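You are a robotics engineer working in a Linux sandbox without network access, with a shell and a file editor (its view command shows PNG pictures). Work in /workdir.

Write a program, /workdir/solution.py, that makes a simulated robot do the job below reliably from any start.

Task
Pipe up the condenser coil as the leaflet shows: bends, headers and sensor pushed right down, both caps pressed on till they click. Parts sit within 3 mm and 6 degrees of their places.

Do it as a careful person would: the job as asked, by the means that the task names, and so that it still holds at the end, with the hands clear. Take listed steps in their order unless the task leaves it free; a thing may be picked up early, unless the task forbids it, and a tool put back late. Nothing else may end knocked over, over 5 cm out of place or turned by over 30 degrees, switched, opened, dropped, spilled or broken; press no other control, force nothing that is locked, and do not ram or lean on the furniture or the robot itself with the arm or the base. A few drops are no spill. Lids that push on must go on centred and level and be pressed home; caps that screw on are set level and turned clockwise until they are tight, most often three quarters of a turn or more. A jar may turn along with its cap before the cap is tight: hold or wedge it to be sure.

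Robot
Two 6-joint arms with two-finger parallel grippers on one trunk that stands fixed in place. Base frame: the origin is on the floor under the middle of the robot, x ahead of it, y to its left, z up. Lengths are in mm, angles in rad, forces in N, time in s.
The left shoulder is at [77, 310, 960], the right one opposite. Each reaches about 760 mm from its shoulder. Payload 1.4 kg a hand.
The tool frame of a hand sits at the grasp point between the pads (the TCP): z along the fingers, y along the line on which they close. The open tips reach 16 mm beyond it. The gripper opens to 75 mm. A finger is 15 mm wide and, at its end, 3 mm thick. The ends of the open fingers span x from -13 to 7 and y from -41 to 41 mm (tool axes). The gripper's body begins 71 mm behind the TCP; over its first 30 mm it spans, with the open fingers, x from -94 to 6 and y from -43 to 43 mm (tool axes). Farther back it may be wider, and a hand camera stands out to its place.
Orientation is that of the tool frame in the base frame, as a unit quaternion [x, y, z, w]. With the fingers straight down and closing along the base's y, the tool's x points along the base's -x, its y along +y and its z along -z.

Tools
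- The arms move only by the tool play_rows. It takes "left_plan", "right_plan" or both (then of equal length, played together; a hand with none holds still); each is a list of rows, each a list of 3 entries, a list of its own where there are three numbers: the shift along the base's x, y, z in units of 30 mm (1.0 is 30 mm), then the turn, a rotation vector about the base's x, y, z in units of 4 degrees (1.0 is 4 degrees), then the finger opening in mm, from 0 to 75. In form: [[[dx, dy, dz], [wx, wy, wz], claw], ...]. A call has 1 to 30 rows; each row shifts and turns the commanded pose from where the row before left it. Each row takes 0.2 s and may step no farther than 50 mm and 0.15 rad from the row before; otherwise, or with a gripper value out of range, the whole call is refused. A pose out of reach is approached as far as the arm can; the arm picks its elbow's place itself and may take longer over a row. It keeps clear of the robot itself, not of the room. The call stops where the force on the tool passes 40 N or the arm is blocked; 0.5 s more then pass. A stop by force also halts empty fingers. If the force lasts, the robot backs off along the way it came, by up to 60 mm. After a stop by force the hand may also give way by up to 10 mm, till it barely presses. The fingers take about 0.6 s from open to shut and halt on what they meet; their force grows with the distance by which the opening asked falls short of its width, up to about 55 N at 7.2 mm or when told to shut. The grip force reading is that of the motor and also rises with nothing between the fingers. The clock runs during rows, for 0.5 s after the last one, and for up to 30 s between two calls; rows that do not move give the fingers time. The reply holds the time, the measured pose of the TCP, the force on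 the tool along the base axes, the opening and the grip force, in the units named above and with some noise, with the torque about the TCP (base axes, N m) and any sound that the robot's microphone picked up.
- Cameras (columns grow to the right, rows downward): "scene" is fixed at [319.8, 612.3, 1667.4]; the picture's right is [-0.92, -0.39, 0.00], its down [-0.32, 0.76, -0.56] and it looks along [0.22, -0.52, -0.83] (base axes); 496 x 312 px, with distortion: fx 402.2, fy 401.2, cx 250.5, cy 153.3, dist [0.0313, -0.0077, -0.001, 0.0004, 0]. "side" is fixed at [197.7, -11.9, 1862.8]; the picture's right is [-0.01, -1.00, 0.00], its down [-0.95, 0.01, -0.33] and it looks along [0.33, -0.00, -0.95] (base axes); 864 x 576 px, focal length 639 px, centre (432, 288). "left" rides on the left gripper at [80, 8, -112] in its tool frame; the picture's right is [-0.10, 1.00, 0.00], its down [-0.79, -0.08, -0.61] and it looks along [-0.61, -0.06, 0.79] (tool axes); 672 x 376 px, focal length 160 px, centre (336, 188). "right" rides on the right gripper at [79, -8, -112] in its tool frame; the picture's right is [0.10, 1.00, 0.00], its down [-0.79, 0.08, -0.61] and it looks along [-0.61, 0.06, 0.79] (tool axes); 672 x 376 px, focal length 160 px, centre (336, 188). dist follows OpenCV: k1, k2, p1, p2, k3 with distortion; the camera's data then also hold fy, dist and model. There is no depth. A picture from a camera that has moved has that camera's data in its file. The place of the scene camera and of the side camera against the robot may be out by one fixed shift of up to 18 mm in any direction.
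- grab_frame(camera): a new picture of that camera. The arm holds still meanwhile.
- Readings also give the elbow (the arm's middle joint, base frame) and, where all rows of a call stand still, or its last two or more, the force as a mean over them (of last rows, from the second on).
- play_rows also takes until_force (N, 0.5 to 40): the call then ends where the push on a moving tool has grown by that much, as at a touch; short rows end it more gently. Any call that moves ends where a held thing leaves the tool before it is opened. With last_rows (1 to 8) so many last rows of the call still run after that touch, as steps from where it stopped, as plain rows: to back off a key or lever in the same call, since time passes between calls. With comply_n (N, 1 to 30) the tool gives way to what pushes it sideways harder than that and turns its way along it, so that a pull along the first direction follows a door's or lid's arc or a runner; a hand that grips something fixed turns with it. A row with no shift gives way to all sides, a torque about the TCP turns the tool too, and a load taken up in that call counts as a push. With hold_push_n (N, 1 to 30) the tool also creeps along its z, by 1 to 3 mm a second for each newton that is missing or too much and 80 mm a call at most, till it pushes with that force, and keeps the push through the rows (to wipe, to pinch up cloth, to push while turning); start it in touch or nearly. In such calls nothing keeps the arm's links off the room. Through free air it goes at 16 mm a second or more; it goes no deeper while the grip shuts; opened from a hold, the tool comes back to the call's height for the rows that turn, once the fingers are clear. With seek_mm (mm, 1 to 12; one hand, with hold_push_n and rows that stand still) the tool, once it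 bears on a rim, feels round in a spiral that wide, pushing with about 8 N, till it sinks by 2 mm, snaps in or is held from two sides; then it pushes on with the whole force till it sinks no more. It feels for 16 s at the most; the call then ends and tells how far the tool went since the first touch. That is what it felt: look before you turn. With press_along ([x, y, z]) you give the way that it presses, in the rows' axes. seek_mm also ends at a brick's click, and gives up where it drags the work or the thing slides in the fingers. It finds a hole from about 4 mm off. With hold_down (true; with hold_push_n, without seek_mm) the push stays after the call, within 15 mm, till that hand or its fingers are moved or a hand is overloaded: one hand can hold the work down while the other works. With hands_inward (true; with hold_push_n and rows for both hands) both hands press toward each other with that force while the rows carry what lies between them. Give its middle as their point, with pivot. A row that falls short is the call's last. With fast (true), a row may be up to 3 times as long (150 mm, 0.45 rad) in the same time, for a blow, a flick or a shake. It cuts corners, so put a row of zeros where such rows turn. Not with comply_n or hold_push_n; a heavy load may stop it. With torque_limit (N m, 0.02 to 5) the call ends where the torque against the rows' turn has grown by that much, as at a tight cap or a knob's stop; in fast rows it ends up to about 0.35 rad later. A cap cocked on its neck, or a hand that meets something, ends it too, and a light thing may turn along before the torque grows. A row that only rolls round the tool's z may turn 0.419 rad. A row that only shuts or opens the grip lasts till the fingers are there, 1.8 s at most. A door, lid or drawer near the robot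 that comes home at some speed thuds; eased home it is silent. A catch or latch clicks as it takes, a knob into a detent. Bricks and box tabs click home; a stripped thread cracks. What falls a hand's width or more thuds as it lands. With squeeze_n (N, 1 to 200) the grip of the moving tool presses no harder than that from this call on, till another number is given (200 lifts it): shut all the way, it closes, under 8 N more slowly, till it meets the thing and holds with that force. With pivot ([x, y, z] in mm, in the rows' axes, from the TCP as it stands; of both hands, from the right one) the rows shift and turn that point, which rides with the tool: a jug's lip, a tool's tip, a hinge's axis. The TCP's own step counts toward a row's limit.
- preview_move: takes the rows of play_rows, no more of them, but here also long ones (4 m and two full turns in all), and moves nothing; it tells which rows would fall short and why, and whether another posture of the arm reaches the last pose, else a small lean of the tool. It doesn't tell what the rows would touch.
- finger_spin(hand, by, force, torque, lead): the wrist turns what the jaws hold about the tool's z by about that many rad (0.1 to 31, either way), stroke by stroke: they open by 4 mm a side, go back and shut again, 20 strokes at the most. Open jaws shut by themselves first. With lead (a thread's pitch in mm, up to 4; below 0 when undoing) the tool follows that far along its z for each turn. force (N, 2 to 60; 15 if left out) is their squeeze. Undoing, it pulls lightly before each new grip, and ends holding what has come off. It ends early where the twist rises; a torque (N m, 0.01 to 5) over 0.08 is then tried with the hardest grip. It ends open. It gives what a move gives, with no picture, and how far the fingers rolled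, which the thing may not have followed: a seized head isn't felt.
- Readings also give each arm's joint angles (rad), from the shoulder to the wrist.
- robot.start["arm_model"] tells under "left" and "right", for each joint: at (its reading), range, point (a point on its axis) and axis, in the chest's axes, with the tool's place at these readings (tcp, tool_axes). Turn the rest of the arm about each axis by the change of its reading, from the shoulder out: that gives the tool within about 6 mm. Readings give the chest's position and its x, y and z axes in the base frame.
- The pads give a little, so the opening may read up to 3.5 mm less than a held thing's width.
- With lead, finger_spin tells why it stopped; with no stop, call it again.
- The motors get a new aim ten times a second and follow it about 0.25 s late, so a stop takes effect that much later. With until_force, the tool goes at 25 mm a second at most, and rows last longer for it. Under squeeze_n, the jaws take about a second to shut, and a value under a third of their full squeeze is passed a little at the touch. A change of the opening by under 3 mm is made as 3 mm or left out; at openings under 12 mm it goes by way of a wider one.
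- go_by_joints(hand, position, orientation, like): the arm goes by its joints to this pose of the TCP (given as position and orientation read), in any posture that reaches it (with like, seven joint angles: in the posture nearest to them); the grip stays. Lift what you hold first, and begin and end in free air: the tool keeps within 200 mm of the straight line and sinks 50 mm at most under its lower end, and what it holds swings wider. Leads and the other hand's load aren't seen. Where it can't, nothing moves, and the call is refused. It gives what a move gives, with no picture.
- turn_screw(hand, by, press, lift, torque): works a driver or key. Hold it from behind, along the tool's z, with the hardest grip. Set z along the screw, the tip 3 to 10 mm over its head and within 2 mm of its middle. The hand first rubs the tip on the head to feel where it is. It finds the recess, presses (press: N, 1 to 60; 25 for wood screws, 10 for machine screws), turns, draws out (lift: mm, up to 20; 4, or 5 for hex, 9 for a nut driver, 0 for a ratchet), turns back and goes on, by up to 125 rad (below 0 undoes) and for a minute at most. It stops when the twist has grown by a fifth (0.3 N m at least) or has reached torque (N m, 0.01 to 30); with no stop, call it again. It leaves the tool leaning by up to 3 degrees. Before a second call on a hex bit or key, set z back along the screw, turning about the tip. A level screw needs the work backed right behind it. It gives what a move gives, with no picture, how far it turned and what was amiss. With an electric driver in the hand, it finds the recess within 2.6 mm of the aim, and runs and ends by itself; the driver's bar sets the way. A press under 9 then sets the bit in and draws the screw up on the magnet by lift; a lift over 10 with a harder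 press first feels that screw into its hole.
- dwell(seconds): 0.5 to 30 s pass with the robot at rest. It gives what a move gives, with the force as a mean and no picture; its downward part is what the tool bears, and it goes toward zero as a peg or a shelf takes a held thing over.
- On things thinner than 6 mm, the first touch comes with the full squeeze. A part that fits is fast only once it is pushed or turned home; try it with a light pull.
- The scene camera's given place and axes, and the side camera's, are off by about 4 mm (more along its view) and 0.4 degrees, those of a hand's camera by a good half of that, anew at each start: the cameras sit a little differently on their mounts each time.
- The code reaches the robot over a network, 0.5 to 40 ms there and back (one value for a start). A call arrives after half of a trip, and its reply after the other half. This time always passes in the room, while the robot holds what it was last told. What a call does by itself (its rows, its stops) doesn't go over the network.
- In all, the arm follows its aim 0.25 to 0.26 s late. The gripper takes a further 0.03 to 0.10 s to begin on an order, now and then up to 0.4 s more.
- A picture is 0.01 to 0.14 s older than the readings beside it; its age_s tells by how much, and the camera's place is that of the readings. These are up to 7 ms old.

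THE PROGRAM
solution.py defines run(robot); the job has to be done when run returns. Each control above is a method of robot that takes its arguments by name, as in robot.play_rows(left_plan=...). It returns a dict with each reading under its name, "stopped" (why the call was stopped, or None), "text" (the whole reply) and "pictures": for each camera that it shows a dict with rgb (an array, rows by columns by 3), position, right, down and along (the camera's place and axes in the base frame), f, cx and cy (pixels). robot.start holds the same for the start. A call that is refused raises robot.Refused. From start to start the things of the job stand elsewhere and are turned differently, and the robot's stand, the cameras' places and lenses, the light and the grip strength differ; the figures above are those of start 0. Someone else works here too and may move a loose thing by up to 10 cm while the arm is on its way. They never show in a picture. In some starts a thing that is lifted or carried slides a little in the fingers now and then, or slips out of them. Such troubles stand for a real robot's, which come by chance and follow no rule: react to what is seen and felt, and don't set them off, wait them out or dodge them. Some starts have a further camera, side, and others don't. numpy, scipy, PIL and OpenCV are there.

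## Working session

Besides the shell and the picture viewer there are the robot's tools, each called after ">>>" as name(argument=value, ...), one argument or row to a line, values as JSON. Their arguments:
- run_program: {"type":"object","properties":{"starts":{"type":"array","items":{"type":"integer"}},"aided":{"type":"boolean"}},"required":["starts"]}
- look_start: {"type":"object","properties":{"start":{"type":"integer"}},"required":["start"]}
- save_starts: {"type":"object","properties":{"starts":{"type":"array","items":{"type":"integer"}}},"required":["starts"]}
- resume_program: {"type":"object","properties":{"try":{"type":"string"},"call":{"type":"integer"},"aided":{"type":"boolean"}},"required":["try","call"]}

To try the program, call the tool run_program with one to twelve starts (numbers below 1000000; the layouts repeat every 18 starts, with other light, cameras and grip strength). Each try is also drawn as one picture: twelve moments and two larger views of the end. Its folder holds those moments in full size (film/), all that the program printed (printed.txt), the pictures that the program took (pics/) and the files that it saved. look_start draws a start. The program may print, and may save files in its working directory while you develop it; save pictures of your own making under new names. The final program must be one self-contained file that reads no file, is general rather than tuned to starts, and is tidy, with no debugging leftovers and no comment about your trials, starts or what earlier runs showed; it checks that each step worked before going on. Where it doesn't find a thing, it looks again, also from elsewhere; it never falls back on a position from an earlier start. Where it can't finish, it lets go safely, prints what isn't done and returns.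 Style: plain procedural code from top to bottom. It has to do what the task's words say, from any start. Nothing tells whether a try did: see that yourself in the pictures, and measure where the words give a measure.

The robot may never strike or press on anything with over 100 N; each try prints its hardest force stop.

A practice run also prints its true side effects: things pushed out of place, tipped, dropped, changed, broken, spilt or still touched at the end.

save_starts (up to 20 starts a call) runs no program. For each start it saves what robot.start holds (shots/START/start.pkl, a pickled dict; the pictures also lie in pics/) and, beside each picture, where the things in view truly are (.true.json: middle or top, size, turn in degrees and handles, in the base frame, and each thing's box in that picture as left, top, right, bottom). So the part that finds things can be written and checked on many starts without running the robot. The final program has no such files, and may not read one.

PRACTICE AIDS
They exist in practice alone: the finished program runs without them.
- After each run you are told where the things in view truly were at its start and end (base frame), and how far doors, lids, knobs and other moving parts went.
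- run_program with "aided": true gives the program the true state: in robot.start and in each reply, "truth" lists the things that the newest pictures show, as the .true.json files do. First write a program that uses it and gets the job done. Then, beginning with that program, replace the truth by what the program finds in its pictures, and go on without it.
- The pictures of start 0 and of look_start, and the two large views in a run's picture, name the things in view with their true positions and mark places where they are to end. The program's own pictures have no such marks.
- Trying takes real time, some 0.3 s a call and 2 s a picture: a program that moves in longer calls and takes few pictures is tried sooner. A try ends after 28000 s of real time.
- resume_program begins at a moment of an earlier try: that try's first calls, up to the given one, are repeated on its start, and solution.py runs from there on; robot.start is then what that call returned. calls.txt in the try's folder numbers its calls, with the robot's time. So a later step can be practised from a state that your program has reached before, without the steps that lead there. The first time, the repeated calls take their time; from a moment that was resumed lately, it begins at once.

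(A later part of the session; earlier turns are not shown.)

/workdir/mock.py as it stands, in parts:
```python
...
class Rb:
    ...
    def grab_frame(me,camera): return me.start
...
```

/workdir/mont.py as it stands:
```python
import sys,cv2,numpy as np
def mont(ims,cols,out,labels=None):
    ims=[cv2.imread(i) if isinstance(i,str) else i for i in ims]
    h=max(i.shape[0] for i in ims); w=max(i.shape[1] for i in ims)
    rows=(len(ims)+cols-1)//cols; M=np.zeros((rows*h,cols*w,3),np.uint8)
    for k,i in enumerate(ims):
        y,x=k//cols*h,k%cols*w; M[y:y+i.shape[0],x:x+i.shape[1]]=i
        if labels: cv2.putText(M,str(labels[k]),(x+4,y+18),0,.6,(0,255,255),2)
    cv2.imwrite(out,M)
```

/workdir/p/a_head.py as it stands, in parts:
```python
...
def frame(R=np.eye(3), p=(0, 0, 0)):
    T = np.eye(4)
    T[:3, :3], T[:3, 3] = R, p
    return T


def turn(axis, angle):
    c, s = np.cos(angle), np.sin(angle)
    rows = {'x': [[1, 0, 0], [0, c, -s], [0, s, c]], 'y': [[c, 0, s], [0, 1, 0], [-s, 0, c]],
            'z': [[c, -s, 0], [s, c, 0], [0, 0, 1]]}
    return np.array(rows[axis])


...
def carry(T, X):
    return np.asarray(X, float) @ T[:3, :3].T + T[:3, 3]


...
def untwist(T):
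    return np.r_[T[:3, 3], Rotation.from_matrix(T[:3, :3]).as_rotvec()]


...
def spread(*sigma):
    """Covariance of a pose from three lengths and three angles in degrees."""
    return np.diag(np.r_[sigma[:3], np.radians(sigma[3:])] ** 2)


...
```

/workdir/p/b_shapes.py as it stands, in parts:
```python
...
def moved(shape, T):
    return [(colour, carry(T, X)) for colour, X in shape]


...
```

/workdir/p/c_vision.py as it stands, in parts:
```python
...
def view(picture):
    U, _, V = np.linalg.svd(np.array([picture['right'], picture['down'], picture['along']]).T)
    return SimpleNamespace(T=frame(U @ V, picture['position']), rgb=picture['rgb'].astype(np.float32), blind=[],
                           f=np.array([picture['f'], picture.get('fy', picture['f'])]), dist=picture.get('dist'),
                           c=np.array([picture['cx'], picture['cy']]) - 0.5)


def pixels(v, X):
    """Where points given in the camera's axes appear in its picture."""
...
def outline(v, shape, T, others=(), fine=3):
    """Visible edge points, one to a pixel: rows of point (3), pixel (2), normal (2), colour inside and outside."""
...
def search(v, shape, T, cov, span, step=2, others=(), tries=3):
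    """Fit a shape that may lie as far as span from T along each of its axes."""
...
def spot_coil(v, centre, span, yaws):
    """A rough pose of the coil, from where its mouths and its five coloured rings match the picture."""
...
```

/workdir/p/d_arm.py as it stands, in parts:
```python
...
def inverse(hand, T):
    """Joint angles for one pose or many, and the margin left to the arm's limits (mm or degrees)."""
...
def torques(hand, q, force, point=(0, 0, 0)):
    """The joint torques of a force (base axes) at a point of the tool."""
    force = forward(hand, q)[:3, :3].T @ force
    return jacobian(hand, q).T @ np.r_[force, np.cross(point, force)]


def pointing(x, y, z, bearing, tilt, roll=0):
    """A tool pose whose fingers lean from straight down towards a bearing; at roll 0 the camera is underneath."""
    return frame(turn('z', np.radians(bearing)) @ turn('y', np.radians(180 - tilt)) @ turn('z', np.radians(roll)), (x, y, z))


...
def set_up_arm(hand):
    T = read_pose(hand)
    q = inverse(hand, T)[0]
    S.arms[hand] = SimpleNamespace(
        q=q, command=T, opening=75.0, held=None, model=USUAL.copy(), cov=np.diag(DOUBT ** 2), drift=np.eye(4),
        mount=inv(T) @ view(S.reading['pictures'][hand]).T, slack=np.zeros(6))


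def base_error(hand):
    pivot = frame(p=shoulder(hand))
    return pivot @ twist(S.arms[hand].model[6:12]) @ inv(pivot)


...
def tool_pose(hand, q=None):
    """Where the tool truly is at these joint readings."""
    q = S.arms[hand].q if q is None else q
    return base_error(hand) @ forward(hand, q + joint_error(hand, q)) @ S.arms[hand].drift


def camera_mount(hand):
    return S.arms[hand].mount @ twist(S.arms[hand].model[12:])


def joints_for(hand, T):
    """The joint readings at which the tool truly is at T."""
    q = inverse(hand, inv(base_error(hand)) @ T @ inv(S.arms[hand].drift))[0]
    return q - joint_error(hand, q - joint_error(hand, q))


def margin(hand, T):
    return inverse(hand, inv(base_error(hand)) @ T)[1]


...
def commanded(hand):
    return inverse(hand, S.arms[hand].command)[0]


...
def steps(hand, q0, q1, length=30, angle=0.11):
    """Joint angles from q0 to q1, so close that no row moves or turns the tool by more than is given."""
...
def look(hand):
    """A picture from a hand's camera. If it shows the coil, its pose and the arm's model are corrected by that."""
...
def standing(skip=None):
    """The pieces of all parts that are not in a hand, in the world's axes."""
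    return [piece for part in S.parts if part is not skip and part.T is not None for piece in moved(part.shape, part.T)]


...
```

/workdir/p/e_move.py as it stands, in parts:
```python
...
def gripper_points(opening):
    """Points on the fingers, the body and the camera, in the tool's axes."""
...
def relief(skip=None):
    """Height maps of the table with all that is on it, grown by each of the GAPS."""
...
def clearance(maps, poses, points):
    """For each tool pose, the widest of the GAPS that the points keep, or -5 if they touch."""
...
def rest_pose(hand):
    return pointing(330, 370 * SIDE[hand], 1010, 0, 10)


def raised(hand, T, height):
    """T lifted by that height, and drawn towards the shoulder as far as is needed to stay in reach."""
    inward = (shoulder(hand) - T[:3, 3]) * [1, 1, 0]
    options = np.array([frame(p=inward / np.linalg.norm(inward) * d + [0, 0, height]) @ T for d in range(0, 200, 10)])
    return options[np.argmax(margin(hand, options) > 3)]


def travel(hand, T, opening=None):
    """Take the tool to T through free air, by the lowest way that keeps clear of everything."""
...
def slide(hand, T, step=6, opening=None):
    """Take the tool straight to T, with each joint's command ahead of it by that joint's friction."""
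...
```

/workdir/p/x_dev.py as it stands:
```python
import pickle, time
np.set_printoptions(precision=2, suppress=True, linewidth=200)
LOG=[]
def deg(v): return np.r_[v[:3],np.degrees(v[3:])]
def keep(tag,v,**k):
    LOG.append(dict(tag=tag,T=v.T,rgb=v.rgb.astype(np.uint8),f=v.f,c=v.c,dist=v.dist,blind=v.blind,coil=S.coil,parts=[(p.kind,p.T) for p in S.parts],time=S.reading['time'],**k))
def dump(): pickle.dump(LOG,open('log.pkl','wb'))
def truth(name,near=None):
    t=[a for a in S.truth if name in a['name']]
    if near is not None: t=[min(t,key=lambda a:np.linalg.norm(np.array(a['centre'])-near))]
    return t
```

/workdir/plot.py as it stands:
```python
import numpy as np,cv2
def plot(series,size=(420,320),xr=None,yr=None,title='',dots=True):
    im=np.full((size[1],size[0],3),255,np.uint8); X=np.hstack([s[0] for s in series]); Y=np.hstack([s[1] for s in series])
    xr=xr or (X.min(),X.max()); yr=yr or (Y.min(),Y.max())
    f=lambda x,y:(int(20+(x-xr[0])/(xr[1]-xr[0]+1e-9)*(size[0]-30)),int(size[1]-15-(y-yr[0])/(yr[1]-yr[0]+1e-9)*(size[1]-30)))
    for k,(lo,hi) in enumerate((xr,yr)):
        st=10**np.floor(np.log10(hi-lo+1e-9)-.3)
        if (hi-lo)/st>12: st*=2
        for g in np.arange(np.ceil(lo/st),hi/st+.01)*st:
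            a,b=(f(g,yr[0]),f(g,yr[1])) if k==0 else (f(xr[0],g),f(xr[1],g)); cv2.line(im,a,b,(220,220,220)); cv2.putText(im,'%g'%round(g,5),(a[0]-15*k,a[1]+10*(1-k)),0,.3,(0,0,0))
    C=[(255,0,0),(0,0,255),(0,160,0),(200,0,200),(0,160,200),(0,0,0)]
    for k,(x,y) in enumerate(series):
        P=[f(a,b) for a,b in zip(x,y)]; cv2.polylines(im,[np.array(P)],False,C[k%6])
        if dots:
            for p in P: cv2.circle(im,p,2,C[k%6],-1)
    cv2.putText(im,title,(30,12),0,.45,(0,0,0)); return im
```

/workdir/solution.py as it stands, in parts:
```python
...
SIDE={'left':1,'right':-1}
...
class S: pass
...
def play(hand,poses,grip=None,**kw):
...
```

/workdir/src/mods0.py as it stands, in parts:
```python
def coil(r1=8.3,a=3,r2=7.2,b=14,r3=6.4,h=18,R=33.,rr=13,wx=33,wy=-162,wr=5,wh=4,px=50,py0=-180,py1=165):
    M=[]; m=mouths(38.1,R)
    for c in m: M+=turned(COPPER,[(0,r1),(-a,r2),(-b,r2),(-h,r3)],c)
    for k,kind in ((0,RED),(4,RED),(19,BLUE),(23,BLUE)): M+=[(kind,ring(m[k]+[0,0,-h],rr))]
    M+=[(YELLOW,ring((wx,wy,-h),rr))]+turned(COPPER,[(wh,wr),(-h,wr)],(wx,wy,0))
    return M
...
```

```bash
cd /workdir/p && cat > x1.py <<'EOF'
def tube_grasps(points, amax=60, bmax=65, step=5):
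    G, info = [], []
    for p in points:
        for a in range(-amax, amax + 1, step):
            for b in range(-bmax, bmax + 1, step):
                for flip in (0, np.pi):
                    R = turn('z', flip) @ turn('x', np.radians(a)) @ turn('y', np.pi - np.radians(b))
                    G.append(frame(R, np.array(p) - R @ [-4, 0, 7])); info.append((p[0], a, b))
    return np.array(G), np.array(info)

def seat(a, b, depth=11):
    d = MOUTHS[b] - MOUTHS[a]
    return at(*((MOUTHS[a] + MOUTHS[b]) / 2)[:2], -depth, np.degrees(np.arctan2(d[1], d[0])))

def aim(hand, T, point=(0,0,0), tol=0.7, tries=6, back=12, lead=None):
    goal = joints_for(hand, T); way = goal - joints_for(hand, up(back) @ T)
    way = np.where(abs(way) < 2.5*FRICTION, np.where(way<0,-1,1) * 2.5 * FRICTION, way)
    if lead is None: lead = np.sign(way) * FRICTION
    for k in range(tries):
        play(hand, steps(hand, commanded(hand), goal - way*1.1) + [goal - way*1.1]+[goal + lead*(1-a) - way*a for a in (.7,.4,.15,0)])
        e = carry(tool_pose(hand), point) - carry(T, point)
        print('   aim', e, np.degrees(S.arms[hand].q - goal))
        if np.linalg.norm(e[:2]) < tol and abs(e[2]) < 1.5: break
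        lead = lead + (goal - S.arms[hand].q) * (0.9 if k == 0 else .6)
    return lead

def setup(robot):
    S.robot, S.reading, S.arms, S.parts, S.fixtures = robot, robot.start, {}, [], []
    for hand in SIDE: set_up_arm(hand)
    v = view(robot.start['pictures']['scene'])
    T = spot_coil(v, np.array([640, 25, MOUTH]), (150, 225, 0), range(-12, 13, 4))
    S.coil = fit([v], COIL, T, spread(10, 10, .1, .01, .01, 3), (2, 1.5, 1.5)).T
    S.fixtures = box(GREY, (S.coil[0,3] + 95, -300, TABLE), (1000, 400, 1000))
    for hand in SIDE: travel(hand, rest_pose(hand))
    for hand, s in SIDE.items():
        x, y = S.coil[:2, 3]
        for T in (pointing(x - 110, y + s * 110, 960, -s * 20, 35), pointing(x - 60, y + s * 90, 950, -s * 15, 45, 80), pointing(x - 90, y + s * 60, 950, -s * 20, 45, -70)):
            travel(hand, T); v = look(hand); keep('cal', v)
        print(hand, v.anchored, np.degrees(S.arms[hand].model[:6]), deg(S.arms[hand].model[6:12]), deg(S.arms[hand].model[12:]))
        travel(hand, rest_pose(hand))
    off = np.mean([S.arms[h].model[6:9] for h in SIDE], 0) * [1, 1, 0]; S.off=off
    for t in robot.start['truth']:
        for key, kind in (('coil bend', 'bend'), ('inlet', 'inlet header'), ('outlet', 'outlet header'), ('red', 'red cap'), ('blue', 'blue cap'), ('yellow', 'sensor')):
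            if key in t['name']:
                S.parts.append(SimpleNamespace(kind=kind, shape=SHAPES[kind], T=at(t['centre'][0]+off[0], t['centre'][1]+off[1], t['foot_top_z'][0], t['yaw']), done=False))

def show(tag, hand):
    part=S.arms[hand].held
    T = tool_pose(hand) @ camera_mount(hand) @ part.grip
    print(tag, 'rel', deg(untwist(inv(S.target) @ T)), 'F', np.array(S.reading[hand + '_contact_force']), 'w', S.reading[hand + '_width'], S.reading['stopped'] or '', [l for l in S.reading['text'].split('\n') if 'sound' in l or 'hear' in l])

def tell(tag, near):
    r=S.robot.grab_frame(camera='side'); S.truth=r['truth']; t=truth('coil bend', near - S.off)[0]; print(tag, 'TRUTH', t['centre'], t['yaw'], t['tilt'], t['foot_top_z'])

def run(robot):
    setup(robot)
    G, info = tube_grasps([(0, 0, 36.65)], 60, 60); tilt = np.degrees(np.arccos(-G[:, 2, 2]))
    try:
      for pair in [(17,18),(1, 2), (5, 6), (8, 16)]:
        left = sorted([p for p in S.parts if p.kind == 'bend' and not p.done and p.T[2,3] > 742], key=lambda p: p.T[1, 3]); best = []
        placed = relief()
        for part in (left[0], left[-1]):
            maps = relief(part)
            for hand in SIDE:
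                for flip in (0, 180):
                    target = S.coil @ seat(*pair, 0) @ at(0, 0, 0, flip)
                    A, B = part.T @ G, target @ up(-11) @ G
                    m = np.min([margin(hand, X) for X in (A, up(20) @ A, B, up(25) @ B)], 0); j = np.where(m > 0)[0]
                    if not len(j): continue
                    c = np.minimum(clearance(maps, A[j], gripper_points(28)), clearance(placed, B[j], gripper_points(22)))
                    sc = np.minimum(m[j], 10) * 3 + np.minimum(c, 6) * 10 - tilt[j] * .3 - abs(info[j, 1] * info[j, 2]) * .02
                    best.append((sc.max(), part, hand, j[sc.argmax()], target))
        sc, part, hand, j, target = max(best, key=lambda a: a[0]); g = G[j]; arm = S.arms[hand]; S.target = target
        other = 'left' if hand == 'right' else 'right'
        print('PAIR', pair, hand, info[j], sc)
        travel(hand, raised(hand, part.T @ g @ frame(p=(0,0,-30)), 25), 30)
        v = look(hand); f = search(v, part.shape, part.T, spread(8, 8, 1, .3, .3, 4), (14, 14, 0), others=standing(part)); keep('pre', v, Tp=f.T)
        print('found', v.anchored, f.score, f.count, deg(untwist(inv(part.T) @ f.T))); part.T = f.T
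        aim(hand, up(22) @ part.T @ g, tol=1.5)
        v = look(hand); f = fit([v], part.shape, part.T, spread(3, 3, 1, .3, .3, 2), others=standing(part)); keep('pre2', v, Tp=f.T)
        print('found', v.anchored, f.score, f.count, deg(untwist(inv(part.T) @ f.T))); part.T = f.T
        slide(hand, part.T @ g); print('grasp err', deg(untwist(inv(part.T @ g) @ tool_pose(hand))))
        play(hand, [commanded(hand)], 0); print('width', S.reading[hand + '_width'], S.reading[hand + '_finger_force'])
        part.grip = inv(tool_pose(hand) @ camera_mount(hand)) @ part.T; arm.held = part; part.T = None
        slide(hand, up(30) @ tool_pose(hand))
        def goal(z): return target @ up(z) @ inv(part.grip) @ inv(camera_mount(hand))
        travel(hand, goal(25))
        v = look(hand); f = fit([v], part.shape, v.T @ part.grip, spread(2, 2, 2, 5, 5, 4), others=standing()+moved(COIL,S.coil)); keep('held', v, Tp=f.T)
        print('held', v.anchored, f.score, f.count, deg(untwist(inv(v.T @ part.grip) @ f.T)), deg(np.sqrt(np.diag(f.cov)))); part.grip = inv(v.T) @ f.T
        foot = (camera_mount(hand) @ part.grip)[:3, 3]
        aim(hand, goal(4), foot)
        s=SIDE[other]; x,y=target[:2,3]
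        travel(other, pointing(x-130, np.clip(y*s+130,60,300)*s, 900, -s*50, 55))
        v = look(hand); f = fit([v], part.shape, v.T @ part.grip, spread(2, 2, 2, 5, 5, 4), others=standing()+moved(COIL,S.coil)); keep('held2', v, Tp=f.T)
        print('held', v.anchored, f.score, f.count, deg(untwist(inv(v.T @ part.grip) @ f.T)), 'rel',deg(untwist(inv(target)@f.T)))
        w = look(other); w.blind = w.blind + v.blind; f = fit([v,w], part.shape, f.T, spread(2, 2, 2, 5, 5, 4), others=standing()+moved(COIL,S.coil)); keep('other', w, Tp=f.T)
        print('both', w.anchored, f.score, f.count, 'rel',deg(untwist(inv(target)@f.T)),deg(np.sqrt(np.diag(f.cov)))); part.grip = inv(v.T) @ f.T
        foot = (camera_mount(hand) @ part.grip)[:3, 3]
        aim(hand, goal(2), foot); show('hover', hand); tell('hover', target[:3,3])
        q0 = joints_for(hand, goal(2)); c0 = commanded(hand)
        for z in (-2, -6, -10):
            play(hand, steps(hand, commanded(hand), c0 + joints_for(hand, goal(z)) - q0, 2)); show('z%d' % z, hand)
        tell('in', target[:3,3]); c1 = commanded(hand); keep('in', look(other))
        for F in (4, 8, 12, 16, 20):
            play(hand, steps(hand, commanded(hand), c1 + torques(hand, arm.q, [0, 0, -F], foot) / STIFFNESS, 8, .04)); show('F%d' % F, hand); tell('  ', target[:3,3])
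            if S.reading['stopped']: break
        keep('pressed', look(other))
        play(hand, steps(hand, commanded(hand), arm.q, 8, .04)); play(hand, steps(hand, commanded(hand), arm.q, 8, .04)); show('relaxed', hand)
        play(hand, [commanded(hand)]*3, 24); part.T = target @ up(-11); part.done = True; arm.held = None
        slide(hand, up(25) @ tool_pose(hand)); tell('end', target[:3,3]); keep('end', look(other)); keep('end', look(hand))
        travel(other, rest_pose(other)); travel(hand, rest_pose(hand))
    finally: dump()
EOF
cat > /workdir/mk.sh <<'EOF'
#!/bin/sh
cd /workdir/p && cat [a-w]_*.py "$@" > ../solution.py && python3 -m py_compile ../solution.py
EOF
chmod +x ../mk.sh; ../mk.sh x_dev.py x1.py
```

```text
(no output)
```

>>> run_program(
  starts=[0],
  aided=true,
)

```text
start 0: the program ran to its end; ended at 326 s after 216 calls; force stops 0; side effects: none; picture: runs/008_start0/film.png
truly, at the start (base frame, mm): copper coil bend middle [491.0, 237.0, 761.0], turned -173.0 degrees; copper coil bend middle [496.0, 159.0, 766.0], turned -7.0 degrees; copper coil bend middle [491.0, 118.0, 766.0], turned -7.0 degrees; copper coil bend middle [486.0, 76.0, 766.0], turned -7.0 degrees; copper coil bend middle [481.0, 34.0, 766.0], turned -7.0 degrees; copper coil bend middle [475.0, -7.0, 766.0], turned -7.0 degrees; copper coil bend middle [470.0, -49.0, 766.0], turned -7.0 degrees; copper coil bend middle [465.0, -91.0, 766.0], turned -7.0 degrees; copper coil bend middle [460.0, -132.0, 766.0], turned -7.0 degrees; copper coil bend middle [455.0, -174.0, 766.0], turned -7.0 degrees; inlet header middle [676.0, 309.0, 793.0], turned 4.0 degrees; outlet header middle [655.0, -204.0, 793.0], turned 0.0 degrees; yellow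 coil sensor middle [515.0, -306.0, 767.0], turned -168.0 degrees; red header cap middle [538.0, 388.0, 749.0], turned -148.0 degrees; blue header cap middle [776.0, -257.0, 749.0], turned -102.0 degrees
truly, at the end (base frame, mm): copper coil bend middle [510.0, 419.0, 746.0], turned -54.0 degrees; copper coil bend middle [535.0, 104.0, 746.0], turned -66.0 degrees; copper coil bend middle [650.0, 138.0, 841.0], turned 63.0 degrees; copper coil bend middle [471.0, 102.0, 766.0], turned -5.0 degrees; copper coil bend middle [466.0, 65.0, 767.0], turned -5.0 degrees; copper coil bend middle [463.0, 18.0, 766.0], turned -5.0 degrees; copper coil bend middle [458.0, -24.0, 766.0], turned -5.0 degrees; copper coil bend middle [454.0, -65.0, 766.0], turned -5.0 degrees; copper coil bend middle [635.0, 182.0, 870.0], turned -29.0 degrees; copper coil bend middle [447.0, -149.0, 766.0], turned -5.0 degrees; inlet header middle [676.0, 309.0, 793.0], turned 4.0 degrees; outlet header middle [655.0, -204.0, 793.0], turned 0.0 degrees; yellow coil sensor middle [515.0, -306.0, 767.0], turned -168.0 degrees; red header cap middle [573.0, 392.0, 749.0], turned 133.0 degrees; blue header cap middle [776.0, -257.0, 749.0], turned -102.0 degrees; sensor holder block middle [620.0, -295.0, 747.0], turned -90.0 degrees
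.35 -2.81] [-0.03  0.31 -0.17  0.58 -0.2  -0.03]
found True 0.8514056224899599 212 [ 1.85 -1.14  0.02 -0.05  0.01 -0.85]
grasp err [ 6.17  7.28 -0.9  -2.21 -0.03 -0.03]
width 11.2 55.4
held True 0.5491803278688525 67 [-0.24  3.24  1.68 -2.33 -1.37 -5.3 ] [1.52 0.51 0.65 1.02 2.04 0.97]
   aim [-4.23 11.56 -1.51] [ 0.05 -3.12  6.35 -4.06  2.33  0.09]
   aim [-2.06  5.72 -1.43] [ 0.05 -0.67  1.59 -0.67  0.9   0.5 ]
   aim [-2.63  4.79 -4.76] [-0.03 -0.18  1.3  -0.46  0.52  0.13]
   aim [-0.79  2.05 -3.05] [ 0.22 -0.16  1.08 -0.78  0.29 -0.06]
   aim [-0.48  0.2   0.43] [ 0.02 -0.22  0.35 -0.17 -0.15  0.22]
held True 0.696 87 [-0.29  0.47  0.41  1.1   0.05  0.01] rel [-0.49  2.52  4.93  1.02 -0.19  0.26]
both True 0.6792452830188679 108 rel [-1.93  2.37  5.69  0.92 -2.53  0.63] [0.89 0.4  0.46 0.74 2.07 0.88]
   aim [-3.79 10.14 -2.46] [ 0.11 -3.48  7.46 -4.77  2.48  0.32]
   aim [-2.15  3.93  5.34] [ 0.27 -1.82  2.46 -1.03  1.24  0.26]
   aim [-1.35 -0.32  6.39] [-0.   -1.17  1.04 -0.25  0.04  0.1 ]
   aim [ 2.   -0.03  3.34] [ 0.04 -0.22  0.02 -0.36  0.35  0.13]
   aim [0.95 0.17 2.99] [ 0.15 -0.25  0.01 -0.09  0.32  0.18]
   aim [ 0.54 -1.83  2.39] [-0.   -0.08 -0.14  0.01 -0.36 -0.19]
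hover rel [ 1.38 -1.32  4.39 -0.1  -0.36 -0.4 ] F [-5.6  1.  -0.5] w 11.2  []
hover TRUTH [639.0, 184.0, 880.0] -24.0 3 [857.0, 902.0]
z-2 rel [ 1.53 -1.27  4.29 -0.1  -0.36 -0.4 ] F [-2.  -0.1  1. ] w 11.2  []
z-6 rel [ 2.11 -1.05  0.17 -0.1  -0.36 -0.4 ] F [ 1.  -0.5  1.3] w 11.2  []
z-10 rel [ 2.67 -0.87 -1.01 -0.03 -0.55 -0.41] F [ 3.4 -0.8  6.3] w 11.2  []
in TRUTH [640.0, 183.0, 875.0] -24.0 3 [852.0, 897.0]
F4 rel [ 2.39 -1.11 -2.48 -0.03 -0.84 -0.25] F [ 4.9 -0.4  9.1] w 11.2  []
   TRUTH [640.0, 183.0, 875.0] -24.0 3 [852.0, 897.0]
F8 rel [ 1.79 -1.31 -3.19 -0.09 -0.65 -0.25] F [-1.3  0.5  9.8] w 11.2  []
   TRUTH [640.0, 183.0, 875.0] -24.0 3 [852.0, 897.0]
F12 rel [ 1.11 -1.92 -4.71 -0.32 -0.24 -0.3 ] F [-0.7 -1.  13. ] w 11.2  []
   TRUTH [640.0, 183.0, 875.0] -24.0 3 [852.0, 897.0]
F16 rel [-2.19 -2.84 -7.82 -0.55  0.51 -0.23] F [-3.8  1.9 17.6] w 11.2  []
   TRUTH [639.0, 183.0, 874.0] -24.0 4 [851.0, 896.0]
F20 rel [ 1.16 -1.08 -2.84 -0.08 -0.3  -0.26] F [-0.5 -0.2  2.7] w 11.2 stopped in row 4 (left hand): the arm was blocked; the commanded pose is now the measured one []
   TRUTH [640.0, 183.0, 874.0] -24.0 4 [851.0, 896.0]
relaxed rel [ 1.25 -1.05 -2.59 -0.07 -0.32 -0.26] F [-0.5  0.6  1.5] w 11.2  []
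end TRUTH [635.0, 182.0, 870.0] -29.0 14 [844.0, 895.0]
```

```bash
cd /workdir && grep -v '^   TRUTH' runs/008_start0/printed.txt | cut -c1-170 | head -95
```

```text
left True [-0.09  0.13  0.8   0.57 -0.72  1.03] [-0.95  8.28 -0.18  0.02 -1.    0.07] [ 1.65  1.27  0.98 -0.02  0.17  0.08]
right True [ 0.1  -0.02  0.77  0.91  0.45  2.33] [-1.26  4.07 -0.13  0.08 -0.91  0.06] [ 1.45 -2.67 -1.62  0.14 -0.09 -0.08]
PAIR (17, 18) left [  0 -25   5] 79.86093625027809
found False 0.6793478260869565 125 [-2.71 -0.46 -0.41  0.01 -0.01  0.96]
   aim [-2.82  0.11 -2.32] [-0.01 -0.06  0.78 -0.31 -0.16  0.03]
   aim [ 0.48 -0.43  1.16] [-0.16 -0.37  0.3  -0.36 -0.17  0.  ]
found False 0.7315789473684211 139 [-1.39 -0.81 -0.43  0.04 -0.02 -0.59]
grasp err [-0.1   0.58 -1.34 -0.04 -0.13 -0.17]
width 12.6 55.2
held True 0.296 37 [-0.58 -0.98  0.07 -0.44 -1.33  2.51] [1.42 1.57 1.27 2.92 2.55 1.58]
   aim [-2.74 -2.95 -3.37] [ 0.05  0.01  0.61 -0.23 -0.06  0.09]
   aim [-0.59 -2.59 -0.53] [-0.01  0.08  0.11 -0.15  0.09 -0.02]
   aim [-2.9  -1.79 -1.66] [ 0.09 -0.39  1.01 -0.39  0.12  0.07]
   aim [-0.83 -3.01  3.81] [ 0.   -0.79  0.79 -0.59 -0.08 -0.24]
   aim [-0.89 -3.43  1.58] [ 0.02  0.05 -0.29  0.34 -0.19  0.41]
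   aim [-4.23 -1.52 -4.04] [-0.06 -0.08  0.78  0.04 -0.06  0.09]
held True 0.4132231404958678 50 [-0.24 -0.66  0.31 -1.06 -0.47 -0.52] rel [ 0.8   3.03  1.02 -0.31 -0.63 -0.43]
both True 0.4623115577889447 92 rel [ 1.12  2.7   1.15 -1.35 -2.07 -0.62] [0.82 0.6  0.66 1.07 1.59 1.07]
   aim [-3.34  0.22 -0.73] [-0.12 -0.5   1.05 -0.16 -0.45 -0.12]
   aim [2.66 1.87 1.02] [ 0.17  0.6  -1.23  0.62  0.46  0.28]
   aim [-1.53  1.02 -1.09] [ 0.05 -0.3   0.68 -0.22 -0.11 -0.18]
   aim [-0.1  -0.19 -0.35] [ 0.03  0.13 -0.08  0.05 -0.33  0.02]
hover rel [-0.19  0.1   1.65  0.13  0.24 -0.03] F [-1.1 -0.3 -1.8] w 10.9  []
hover TRUTH [624.0, 135.0, 876.0] 87.0 20 [851.0, 901.0]
z-2 rel [ 0.49 -0.98  1.22 -0.46  0.14  0.03] F [ 7.7 -2.1  2.8] w 10.9  []
z-6 rel [ 0.8  -1.19  0.8  -0.51  0.07  0.07] F [ 4.1 -0.4  4.7] w 10.9  []
z-10 rel [ 0.85 -1.02  0.42 -0.77  0.14  0.07] F [ 4.1 -0.5  4.3] w 10.9  []
in TRUTH [624.0, 135.0, 876.0] 87.0 21 [852.0, 900.0]
F4 rel [ 0.88 -0.44 -1.16 -0.87 -0.17  0.1 ] F [-4.9  0.9  5. ] w 10.9  []
F8 rel [ 1.4   1.49 -3.15 -0.7  -0.44  0.19] F [-4.6  2.3  7.1] w 10.9  []
F12 rel [ 1.53  3.31 -4.15  0.01 -0.58  0.05] F [ 0.1 -1.7 13.4] w 10.9  []
F16 rel [ 2.01  4.98 -6.92  0.35 -0.68  0.04] F [-1.5 -0.7 15.5] w 10.9  []
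F20 rel [-0.01  0.15 -2.09 -0.85 -0.4   0.13] F [ 0.   0.2 -0.6] w 10.9 stopped in row 4 (left hand): the arm was blocked; the commanded pose is now the measured one []
relaxed rel [ 0.07  0.43 -1.93 -0.83 -0.41  0.13] F [-1.   0.1  1. ] w 10.9  []
end TRUTH [612.0, 136.0, 867.0] 90.0 36 [845.0, 888.0]
PAIR (1, 2) left [  0 -35   0] 79.5
found False 0.6868131868131868 125 [-3.66 -5.56 -0.38  0.03 -0.01  1.19]
   aim [-5.66  2.55 -9.88] [ 0.35 -0.95  3.52 -2.75  1.76  0.08]
   aim [-5.89  0.53 -5.54] [ 0.14 -0.71  2.39 -1.37  0.95  0.27]
   aim [-1.85 -1.06 -2.23] [ 0.15  0.01  0.3  -0.12  0.55 -0.13]
   aim [-1.42 -2.25  0.19] [ 0.12 -0.46  0.62 -0.47  0.2   0.36]
   aim [-1.89 -2.18 -2.56] [ 0.16 -0.11  0.8  -0.79  0.15  0.17]
   aim [-0.06 -2.27  1.1 ] [-0.01 -0.15 -0.08 -0.03  0.04  0.07]
found False 0.7283236994219653 126 [ 0.39 -2.15 -0.34  0.04 -0.01  0.37]
grasp err [ 5.78  6.7   4.58 -1.15 -0.6   0.34]
width 12.3 55.6
held True 0.27007299270072993 37 [-0.31  0.01 -0.37 -3.08 -0.97  1.61] [1.35 1.35 1.25 2.25 2.16 1.83]
   aim [-9.34 -0.82 -6.95] [ 0.04 -0.95  2.5   0.27  0.15 -0.34]
   aim [-2.64 -2.5   2.94] [ 0.06  0.17 -1.22  1.45  0.21  0.18]
   aim [-0.95 -2.15 -5.99] [-0.17  1.1  -1.06  0.53 -0.3  -0.05]
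   aim [-0.46 -0.64 -7.03] [-0.11  0.04  1.23 -1.05  0.19  0.02]
   aim [-2.9  -0.37 -5.65] [ 0.09 -0.52  1.85 -0.77  0.06 -0.12]
   aim [ 3.07 -2.29 13.01] [ 0.03  0.33 -3.03  1.53 -0.03 -0.06]
held True 0.3115942028985507 43 [-0.31 -0.27  0.14 -1.18 -0.85  1.74] rel [-1.52 -1.73 15.34 -2.13 -0.72  1.69]
both True 0.3090909090909091 68 rel [-2.32 -2.54 16.74 -4.98 -2.61  3.32] [1.   1.31 0.83 2.12 2.33 1.51]
   aim [-14.73   3.3   -3.78] [-0.17 -4.45  8.97 -3.64  0.19 -0.49]
   aim [-12.68   2.78  -2.88] [-0.08 -4.4   8.88 -4.06  0.18 -0.11]
   aim [-17.18   3.81  -5.32] [-0.01 -7.9  16.12 -7.5   0.24 -0.1 ]
   aim [-17.92   2.53  -5.38] [  0.03 -11.65  24.09 -12.92  -0.2    0.22]
   aim [-32.43   5.39 -19.78] [  0.19 -17.48  38.4  -21.24  -0.06   0.16]
   aim [-57.19  10.18 -15.74] [  0.3  -28.41  59.16 -34.34   0.17   0.33]
hover rel [ 10.26  57.17 -13.74  -3.56   0.76   0.06] F [ 2.3 -0.7  2.8] w 10.9  []
hover TRUTH [630.0, 144.0, 865.0] 86.0 29 [841.0, 888.0]
z-2 rel [  9.94  57.25 -14.09  -3.52   0.99   0.3 ] F [3.  0.4 2. ] w 10.9  []
z-6 rel [  9.73  56.38 -14.37  -3.76   1.01   0.24] F [ 3.2 -0.5  2.8] w 10.9  []
z-10 rel [  9.67  56.29 -15.66  -3.91   1.05   0.21] F [1.2 0.2 3.1] w 10.9  []
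in TRUTH [631.0, 144.0, 864.0] 86.0 30 [840.0, 887.0]
F4 rel [ 10.31  56.74 -17.87  -3.78   0.93   0.36] F [-0.9 -0.7  5.8] w 10.6  []
F8 rel [  8.41  50.18 -14.02  -5.29   1.4    0.32] F [-1.2 -0.4  0.2] w 10.9 stopped in row 5 (left hand): the arm was blocked (hand on something outside); the commanded 
relaxed rel [  9.57  54.17 -17.14  -4.33   1.18   0.49] F [-1.1  0.4  1.1] w 10.9  []
end TRUTH [650.0, 138.0, 841.0] 63.0 91 [834.0, 848.0]
PAIR (5, 6) right [ 0 50  0] 74.69567894287202
found True 0.7294117647058823 124 [-11.74  15.07  -0.04  -0.02  -0.01   0.39]
   aim [-3.06 -4.55  9.31] [-0.4  -1.71 -0.    2.76  0.91 -0.54]
   aim [-0.48 -0.02  1.52] [ 0.09 -0.5   0.29  0.03  0.51  0.61]
   aim [-0.94 -0.37  1.13] [ 0.01 -0.27 -0.13  0.76  0.51 -0.13]
found False 0.6884057971014492 95 [ 0.13  1.44 -0.2   0.    0.   -0.04]
grasp err [ 2.73  7.08 -8.89  0.84  0.45  0.84]
width 0.0 41.7
held True 0.0 0 [ 0. -0.  0.  0.  0.  0.] [2. 2. 2. 5. 5. 4.]
   aim [-3.92 -4.21  5.28] [-0.4  -0.28 -2.04  3.92 -0.69  0.45]
   aim [ 0.08 -0.91 -0.08] [-0.19 -0.2   0.43 -0.25 -0.39  0.07]
   aim [-0.41  0.89  2.25] [ 0.23 -0.29  0.01  0.11  0.51  0.17]
   aim [-0.01  3.39  4.73] [-0.06 -0.19 -0.4   0.18 -0.11 -0.05]
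   aim [-1.74  2.3   1.26] [-0.09 -0.16 -0.05  0.37 -0.07  0.1 ]
   aim [-1.15  1.35 -1.32] [-0.01 -0.17  0.68 -0.56  0.22 -0.13]
held True 0.04487179487179487 7 [ 0.02  0.46  0.71 -3.09 -1.05 -1.26] rel [-0.35  1.08  3.36 -3.08 -1.24 -1.32]
both True 0.040983606557377046 10 rel [-0.15  1.04  3.62 -4.48 -2.31 -1.38] [1.19 1.48 1.59 3.44 2.88 2.72]
   aim [-5.45 -3.3   7.72] [-0.29 -1.36 -0.48  3.35 -0.42  0.73]
   aim [ 0.19 -1.77  4.85] [-0.13 -0.49  0.01  0.43 -0.18 -0.27]
   aim [ 1.98 -0.99  1.23] [-0.09  0.15 -0.17 -0.26 -0.15 -0.02]
   aim [ 1.94 -0.98  2.47] [-0.16  0.05 -0.52  0.26 -0.16  0.01]
   aim [-0.74 -0.67  2.51] [ 0.16 -0.43  0.18  0.3  -0.06  0.13]
   aim [ 1.55 -0.43  5.14] [-0.01 -0.32  0.05 -0.28  0.15 -0.08]
hover rel [ 0.43  1.55  7.14  0.59  0.13 -0.12] F [-3.2 -0.9  1.3] w 0.0  []
```

View /workdir/runs/008_start0/film.png

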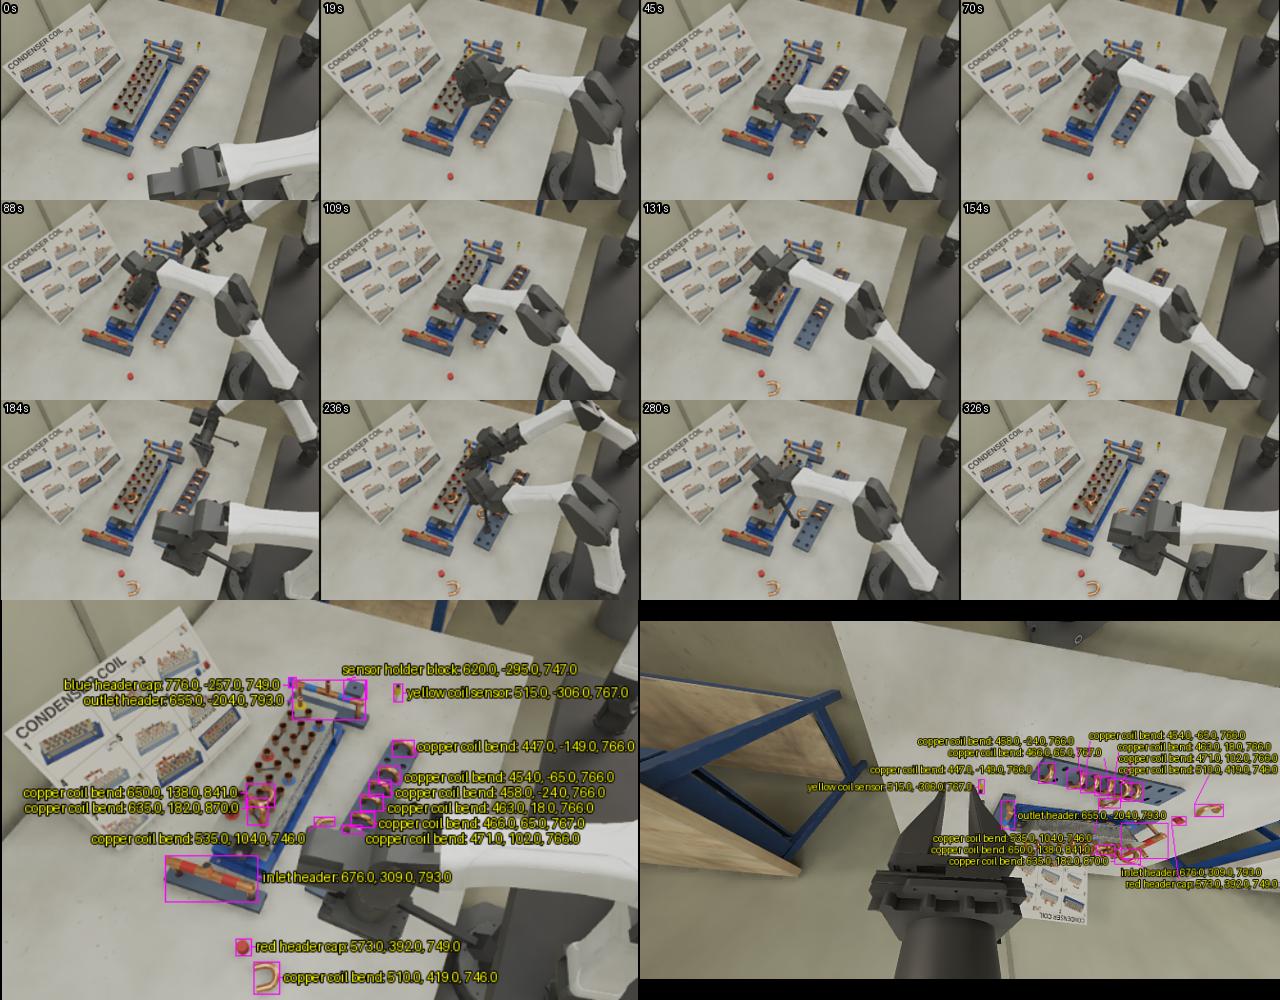

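```bash
cd /workdir && cat > lg.py <<'EOF'
import glob,sys
for f in sorted(glob.glob('/workdir/p/[a-w]_*.py')): exec(compile(open(f).read(),f,'exec'))
exec(open('/workdir/p/x_dev.py').read())
from mont import mont
def load(d):
    L=pickle.load(open(f'/workdir/runs/{d}/log.pkl','rb'))
    for e in L: e['v']=SimpleNamespace(T=e['T'],rgb=e['rgb'].astype(np.float32),f=e['f'],c=e['c'],dist=e['dist'],blind=e['blind'])
    return L
def rect(v,target,width=120,size=(400,320),marks=()):
    T=v.T; z=np.array(target,float)-T[:3,3]; f=size[0]*np.linalg.norm(z)/width; z/=np.linalg.norm(z); x=np.cross(z,(0,0,1)); x/=np.linalg.norm(x); y=np.cross(z,x)
    a,b=np.meshgrid(np.arange(size[0])-size[0]/2+.5,np.arange(size[1])-size[1]/2+.5)
    D=(a[...,None]*x+b[...,None]*y+f*z)@T[:3,:3]
    im=cv2.remap(np.ascontiguousarray(v.rgb[...,::-1]),pixels(v,D).astype(np.float32),None,cv2.INTER_CUBIC).clip(0,255).astype(np.uint8)
    for P,col in marks:
        P=P-T[:3,3]
        for p in P:
            if p@z>10: cv2.circle(im,(int(p@x/(p@z)*f+size[0]/2),int(p@y/(p@z)*f+size[1]/2)),0,col,-1)
    return im
def partview(e,kind='bend',width=120,size=(400,320),coil=True):
    v=e['v']; T=e['Tp']; oth=[x for k,t in e['parts'] if t is not None and np.linalg.norm(t[:3,3]-T[:3,3])>8 for x in moved(SHAPES[k],t)]
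    m=[(carry(T,outline(v,SHAPES[kind],T,oth+moved(COIL,e['coil']))[:,:3]),(0,255,0))]
    if coil: m.append((carry(e['coil'],outline(v,COIL,e['coil'],oth+moved(SHAPES[kind],T))[:,:3]),(255,255,0)))
    return rect(v,carry(T,[0,0,15]),width,size,m)
EOF
python3 - <<'EOF'
exec(open('/workdir/lg.py').read())
L=load('008_start0'); E=[e for e in L if 'Tp' in e]; E=[e for e in E[:5]+E[5:7]+E[-5:]]
mont([partview(e) for e in E],4,'v/a.png',[e['tag'] for e in E])
EOF
grep -v '^   TRUTH' runs/008_start0/printed.txt | cut -c1-170 | grep -A9 'PAIR (8'
```

```text
PAIR (8, 16) left [ 0  0 35] 79.5
found True 0.8209606986899564 188 [-11.17  15.47  -0.52  -0.    -0.01   2.08]
   aim [-7.56  4.19 -3.93] [ 0.61 -0.22  1.2   0.89  2.21  1.64]
   aim [-1.75 -3.04  5.21] [ 0.39 -0.62  0.16 -0.08  1.35  0.51]
   aim [-3.64 -1.35 -2.86] [ 0.23  0.56 -0.54  0.71  0.5   0.17]
   aim [-3.36 -0.78 -4.42] [0.08 0.33 0.14 0.02 0.2  0.14]
   aim [-1.7  -2.32  3.06] [ 0.05 -0.57  0.4  -0.28  0.29  0.22]
   aim [-3.58 -0.35 -2.81] [-0.03  0.31 -0.17  0.58 -0.2  -0.03]
found True 0.8514056224899599 212 [ 1.85 -1.14  0.02 -0.05  0.01 -0.85]
grasp err [ 6.17  7.28 -0.9  -2.21 -0.03 -0.03]
```

View /workdir/v/a.png

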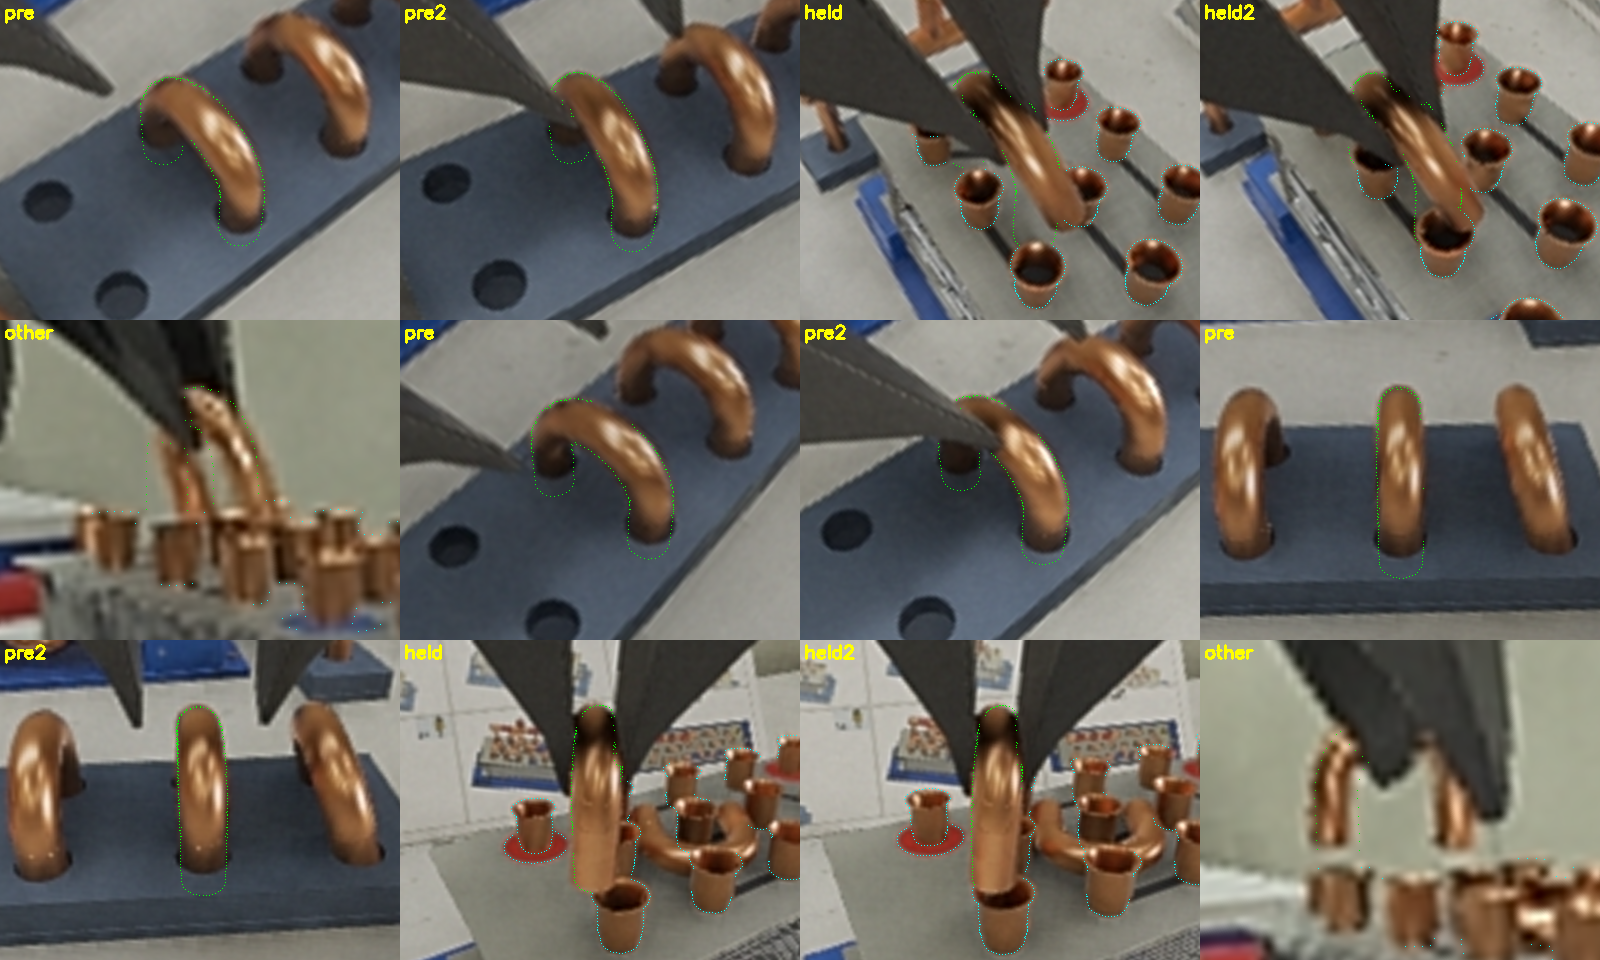

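```bash
cd /workdir/p && cat > x2.py <<'EOF'
def run(robot):
    S.robot, S.reading, S.arms, S.parts, S.fixtures = robot, robot.start, {}, [], []
    for hand in SIDE: set_up_arm(hand)
    h='left'; arm=S.arms[h]; q0=inverse(h,pointing(600,150,930,0,45))[0]
    play(h,steps(h,commanded(h),inverse(h,pointing(480,300,1000,0,30))[0])); play(h,steps(h,commanded(h),q0))
    out={}
    for j in range(6):
        out[j]=[]
        for a in [-3]+list(np.arange(-2,2.01,.2)):
            q=q0.copy(); q[j]+=a*FRICTION[j]; play(h,[q]); out[j].append(np.r_[np.degrees(a*FRICTION[j]),np.degrees(arm.q-q0)])
        play(h,[q0])
    d=FRICTION*[1,1,-1,1,-1,1]
    for name,seq in dict(mid=[-4,-4,-4,-3,-2,-1,0],step=[-4,-4,-4,0]).items():
        R=[]
        for n in range(8):
            play(h,[q0+a*d for a in seq]); R.append(np.degrees(arm.q-q0))
        print(name,np.mean(R,0),np.std(R,0))
    print(robot.preview_move(left_plan=[[[.01,0,0],[0,0,0],75]])['text'])
    print(robot.preview_move(left_plan=[[[.3,0,0],[0,0,0],75]]*8)['text'])
    print(margin(h,np.array([frame(p=(9*k,0,0))@base_error(h)@arm.command for k in range(1,9)])))
    LOG.append(out); dump()
EOF
../mk.sh x_dev.py x2.py
```

```text
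(no output)
```

>>> run_program(
  starts=[0],
)

```text
start 0: the program ran to its end; ended at 134 s after 158 calls; force stops 0; side effects: none; picture: runs/009_start0/film.png
truly, at the start (base frame, mm): copper coil bend middle [491.0, 237.0, 761.0], turned -173.0 degrees; copper coil bend middle [496.0, 159.0, 766.0], turned -7.0 degrees; copper coil bend middle [491.0, 118.0, 766.0], turned -7.0 degrees; copper coil bend middle [486.0, 76.0, 766.0], turned -7.0 degrees; copper coil bend middle [481.0, 34.0, 766.0], turned -7.0 degrees; copper coil bend middle [475.0, -7.0, 766.0], turned -7.0 degrees; copper coil bend middle [470.0, -49.0, 766.0], turned -7.0 degrees; copper coil bend middle [465.0, -91.0, 766.0], turned -7.0 degrees; copper coil bend middle [460.0, -132.0, 766.0], turned -7.0 degrees; copper coil bend middle [455.0, -174.0, 766.0], turned -7.0 degrees; inlet header middle [676.0, 309.0, 793.0], turned 4.0 degrees; outlet header middle [655.0, -204.0, 793.0], turned 0.0 degrees; yellow coil sensor middle [515.0, -306.0, 767.0], turned -168.0 degrees; red header cap middle [538.0, 388.0, 749.0], turned -148.0 degrees; blue header cap middle [776.0, -257.0, 749.0], turned -102.0 degrees
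truly, at the end (base frame, mm): copper coil bend middle [491.0, 237.0, 761.0], turned -173.0 degrees; copper coil bend middle [496.0, 159.0, 766.0], turned -7.0 degrees; copper coil bend middle [491.0, 118.0, 766.0], turned -7.0 degrees; copper coil bend middle [486.0, 76.0, 766.0], turned -7.0 degrees; copper coil bend middle [481.0, 34.0, 766.0], turned -7.0 degrees; copper coil bend middle [475.0, -7.0, 766.0], turned -7.0 degrees; copper coil bend middle [470.0, -49.0, 766.0], turned -7.0 degrees; copper coil bend middle [465.0, -91.0, 766.0], turned -7.0 degrees; copper coil bend middle [460.0, -132.0, 766.0], turned -7.0 degrees; copper coil bend middle [455.0, -174.0, 766.0], turned -7.0 degrees; inlet header middle [676.0, 309.0, 793.0], turned 4.0 degrees; outlet header middle [655.0, -204.0, 793.0], turned 0.0 degrees; yellow coil sensor middle [515.0, -306.0, 767.0], turned -168.0 degrees; red header cap middle [538.0, 388.0, 749.0], turned -148.0 degrees; blue header cap middle [776.0, -257.0, 749.0], turned -102.0 degrees; header holder block middle [676.0, 309.0, 747.0], turned -86.0 degrees
mid [ 0.12 -1.04  1.01 -0.69  0.82 -0.19] [0.14 0.33 0.49 0.37 0.19 0.11]
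step [ 0.04 -0.98  0.81 -0.44  0.77  0.01] [0.17 0.19 0.61 0.39 0.2  0.15]
every row is in reach
every row is in reach
[62.98 59.02 51.18 43.29 35.37 27.41 19.41 11.39]
```

```bash
cd /workdir && python3 - <<'EOF'
import pickle,numpy as np,glob
from plot import *; from mont import *
o=pickle.load(open(sorted(glob.glob('runs/*_start0/log.pkl'))[-1],'rb'))[0]
mont([plot([(np.array(o[j])[:,0],np.array(o[j])[:,1+k]) for k in range(6)],(500,400),title='J%d (blue 1 red 2 green 3 mag 4 yel 5 blk 6)'%(j+1)) for j in range(6)],3,'v/a.png')
EOF
```

```text
(no output)
```

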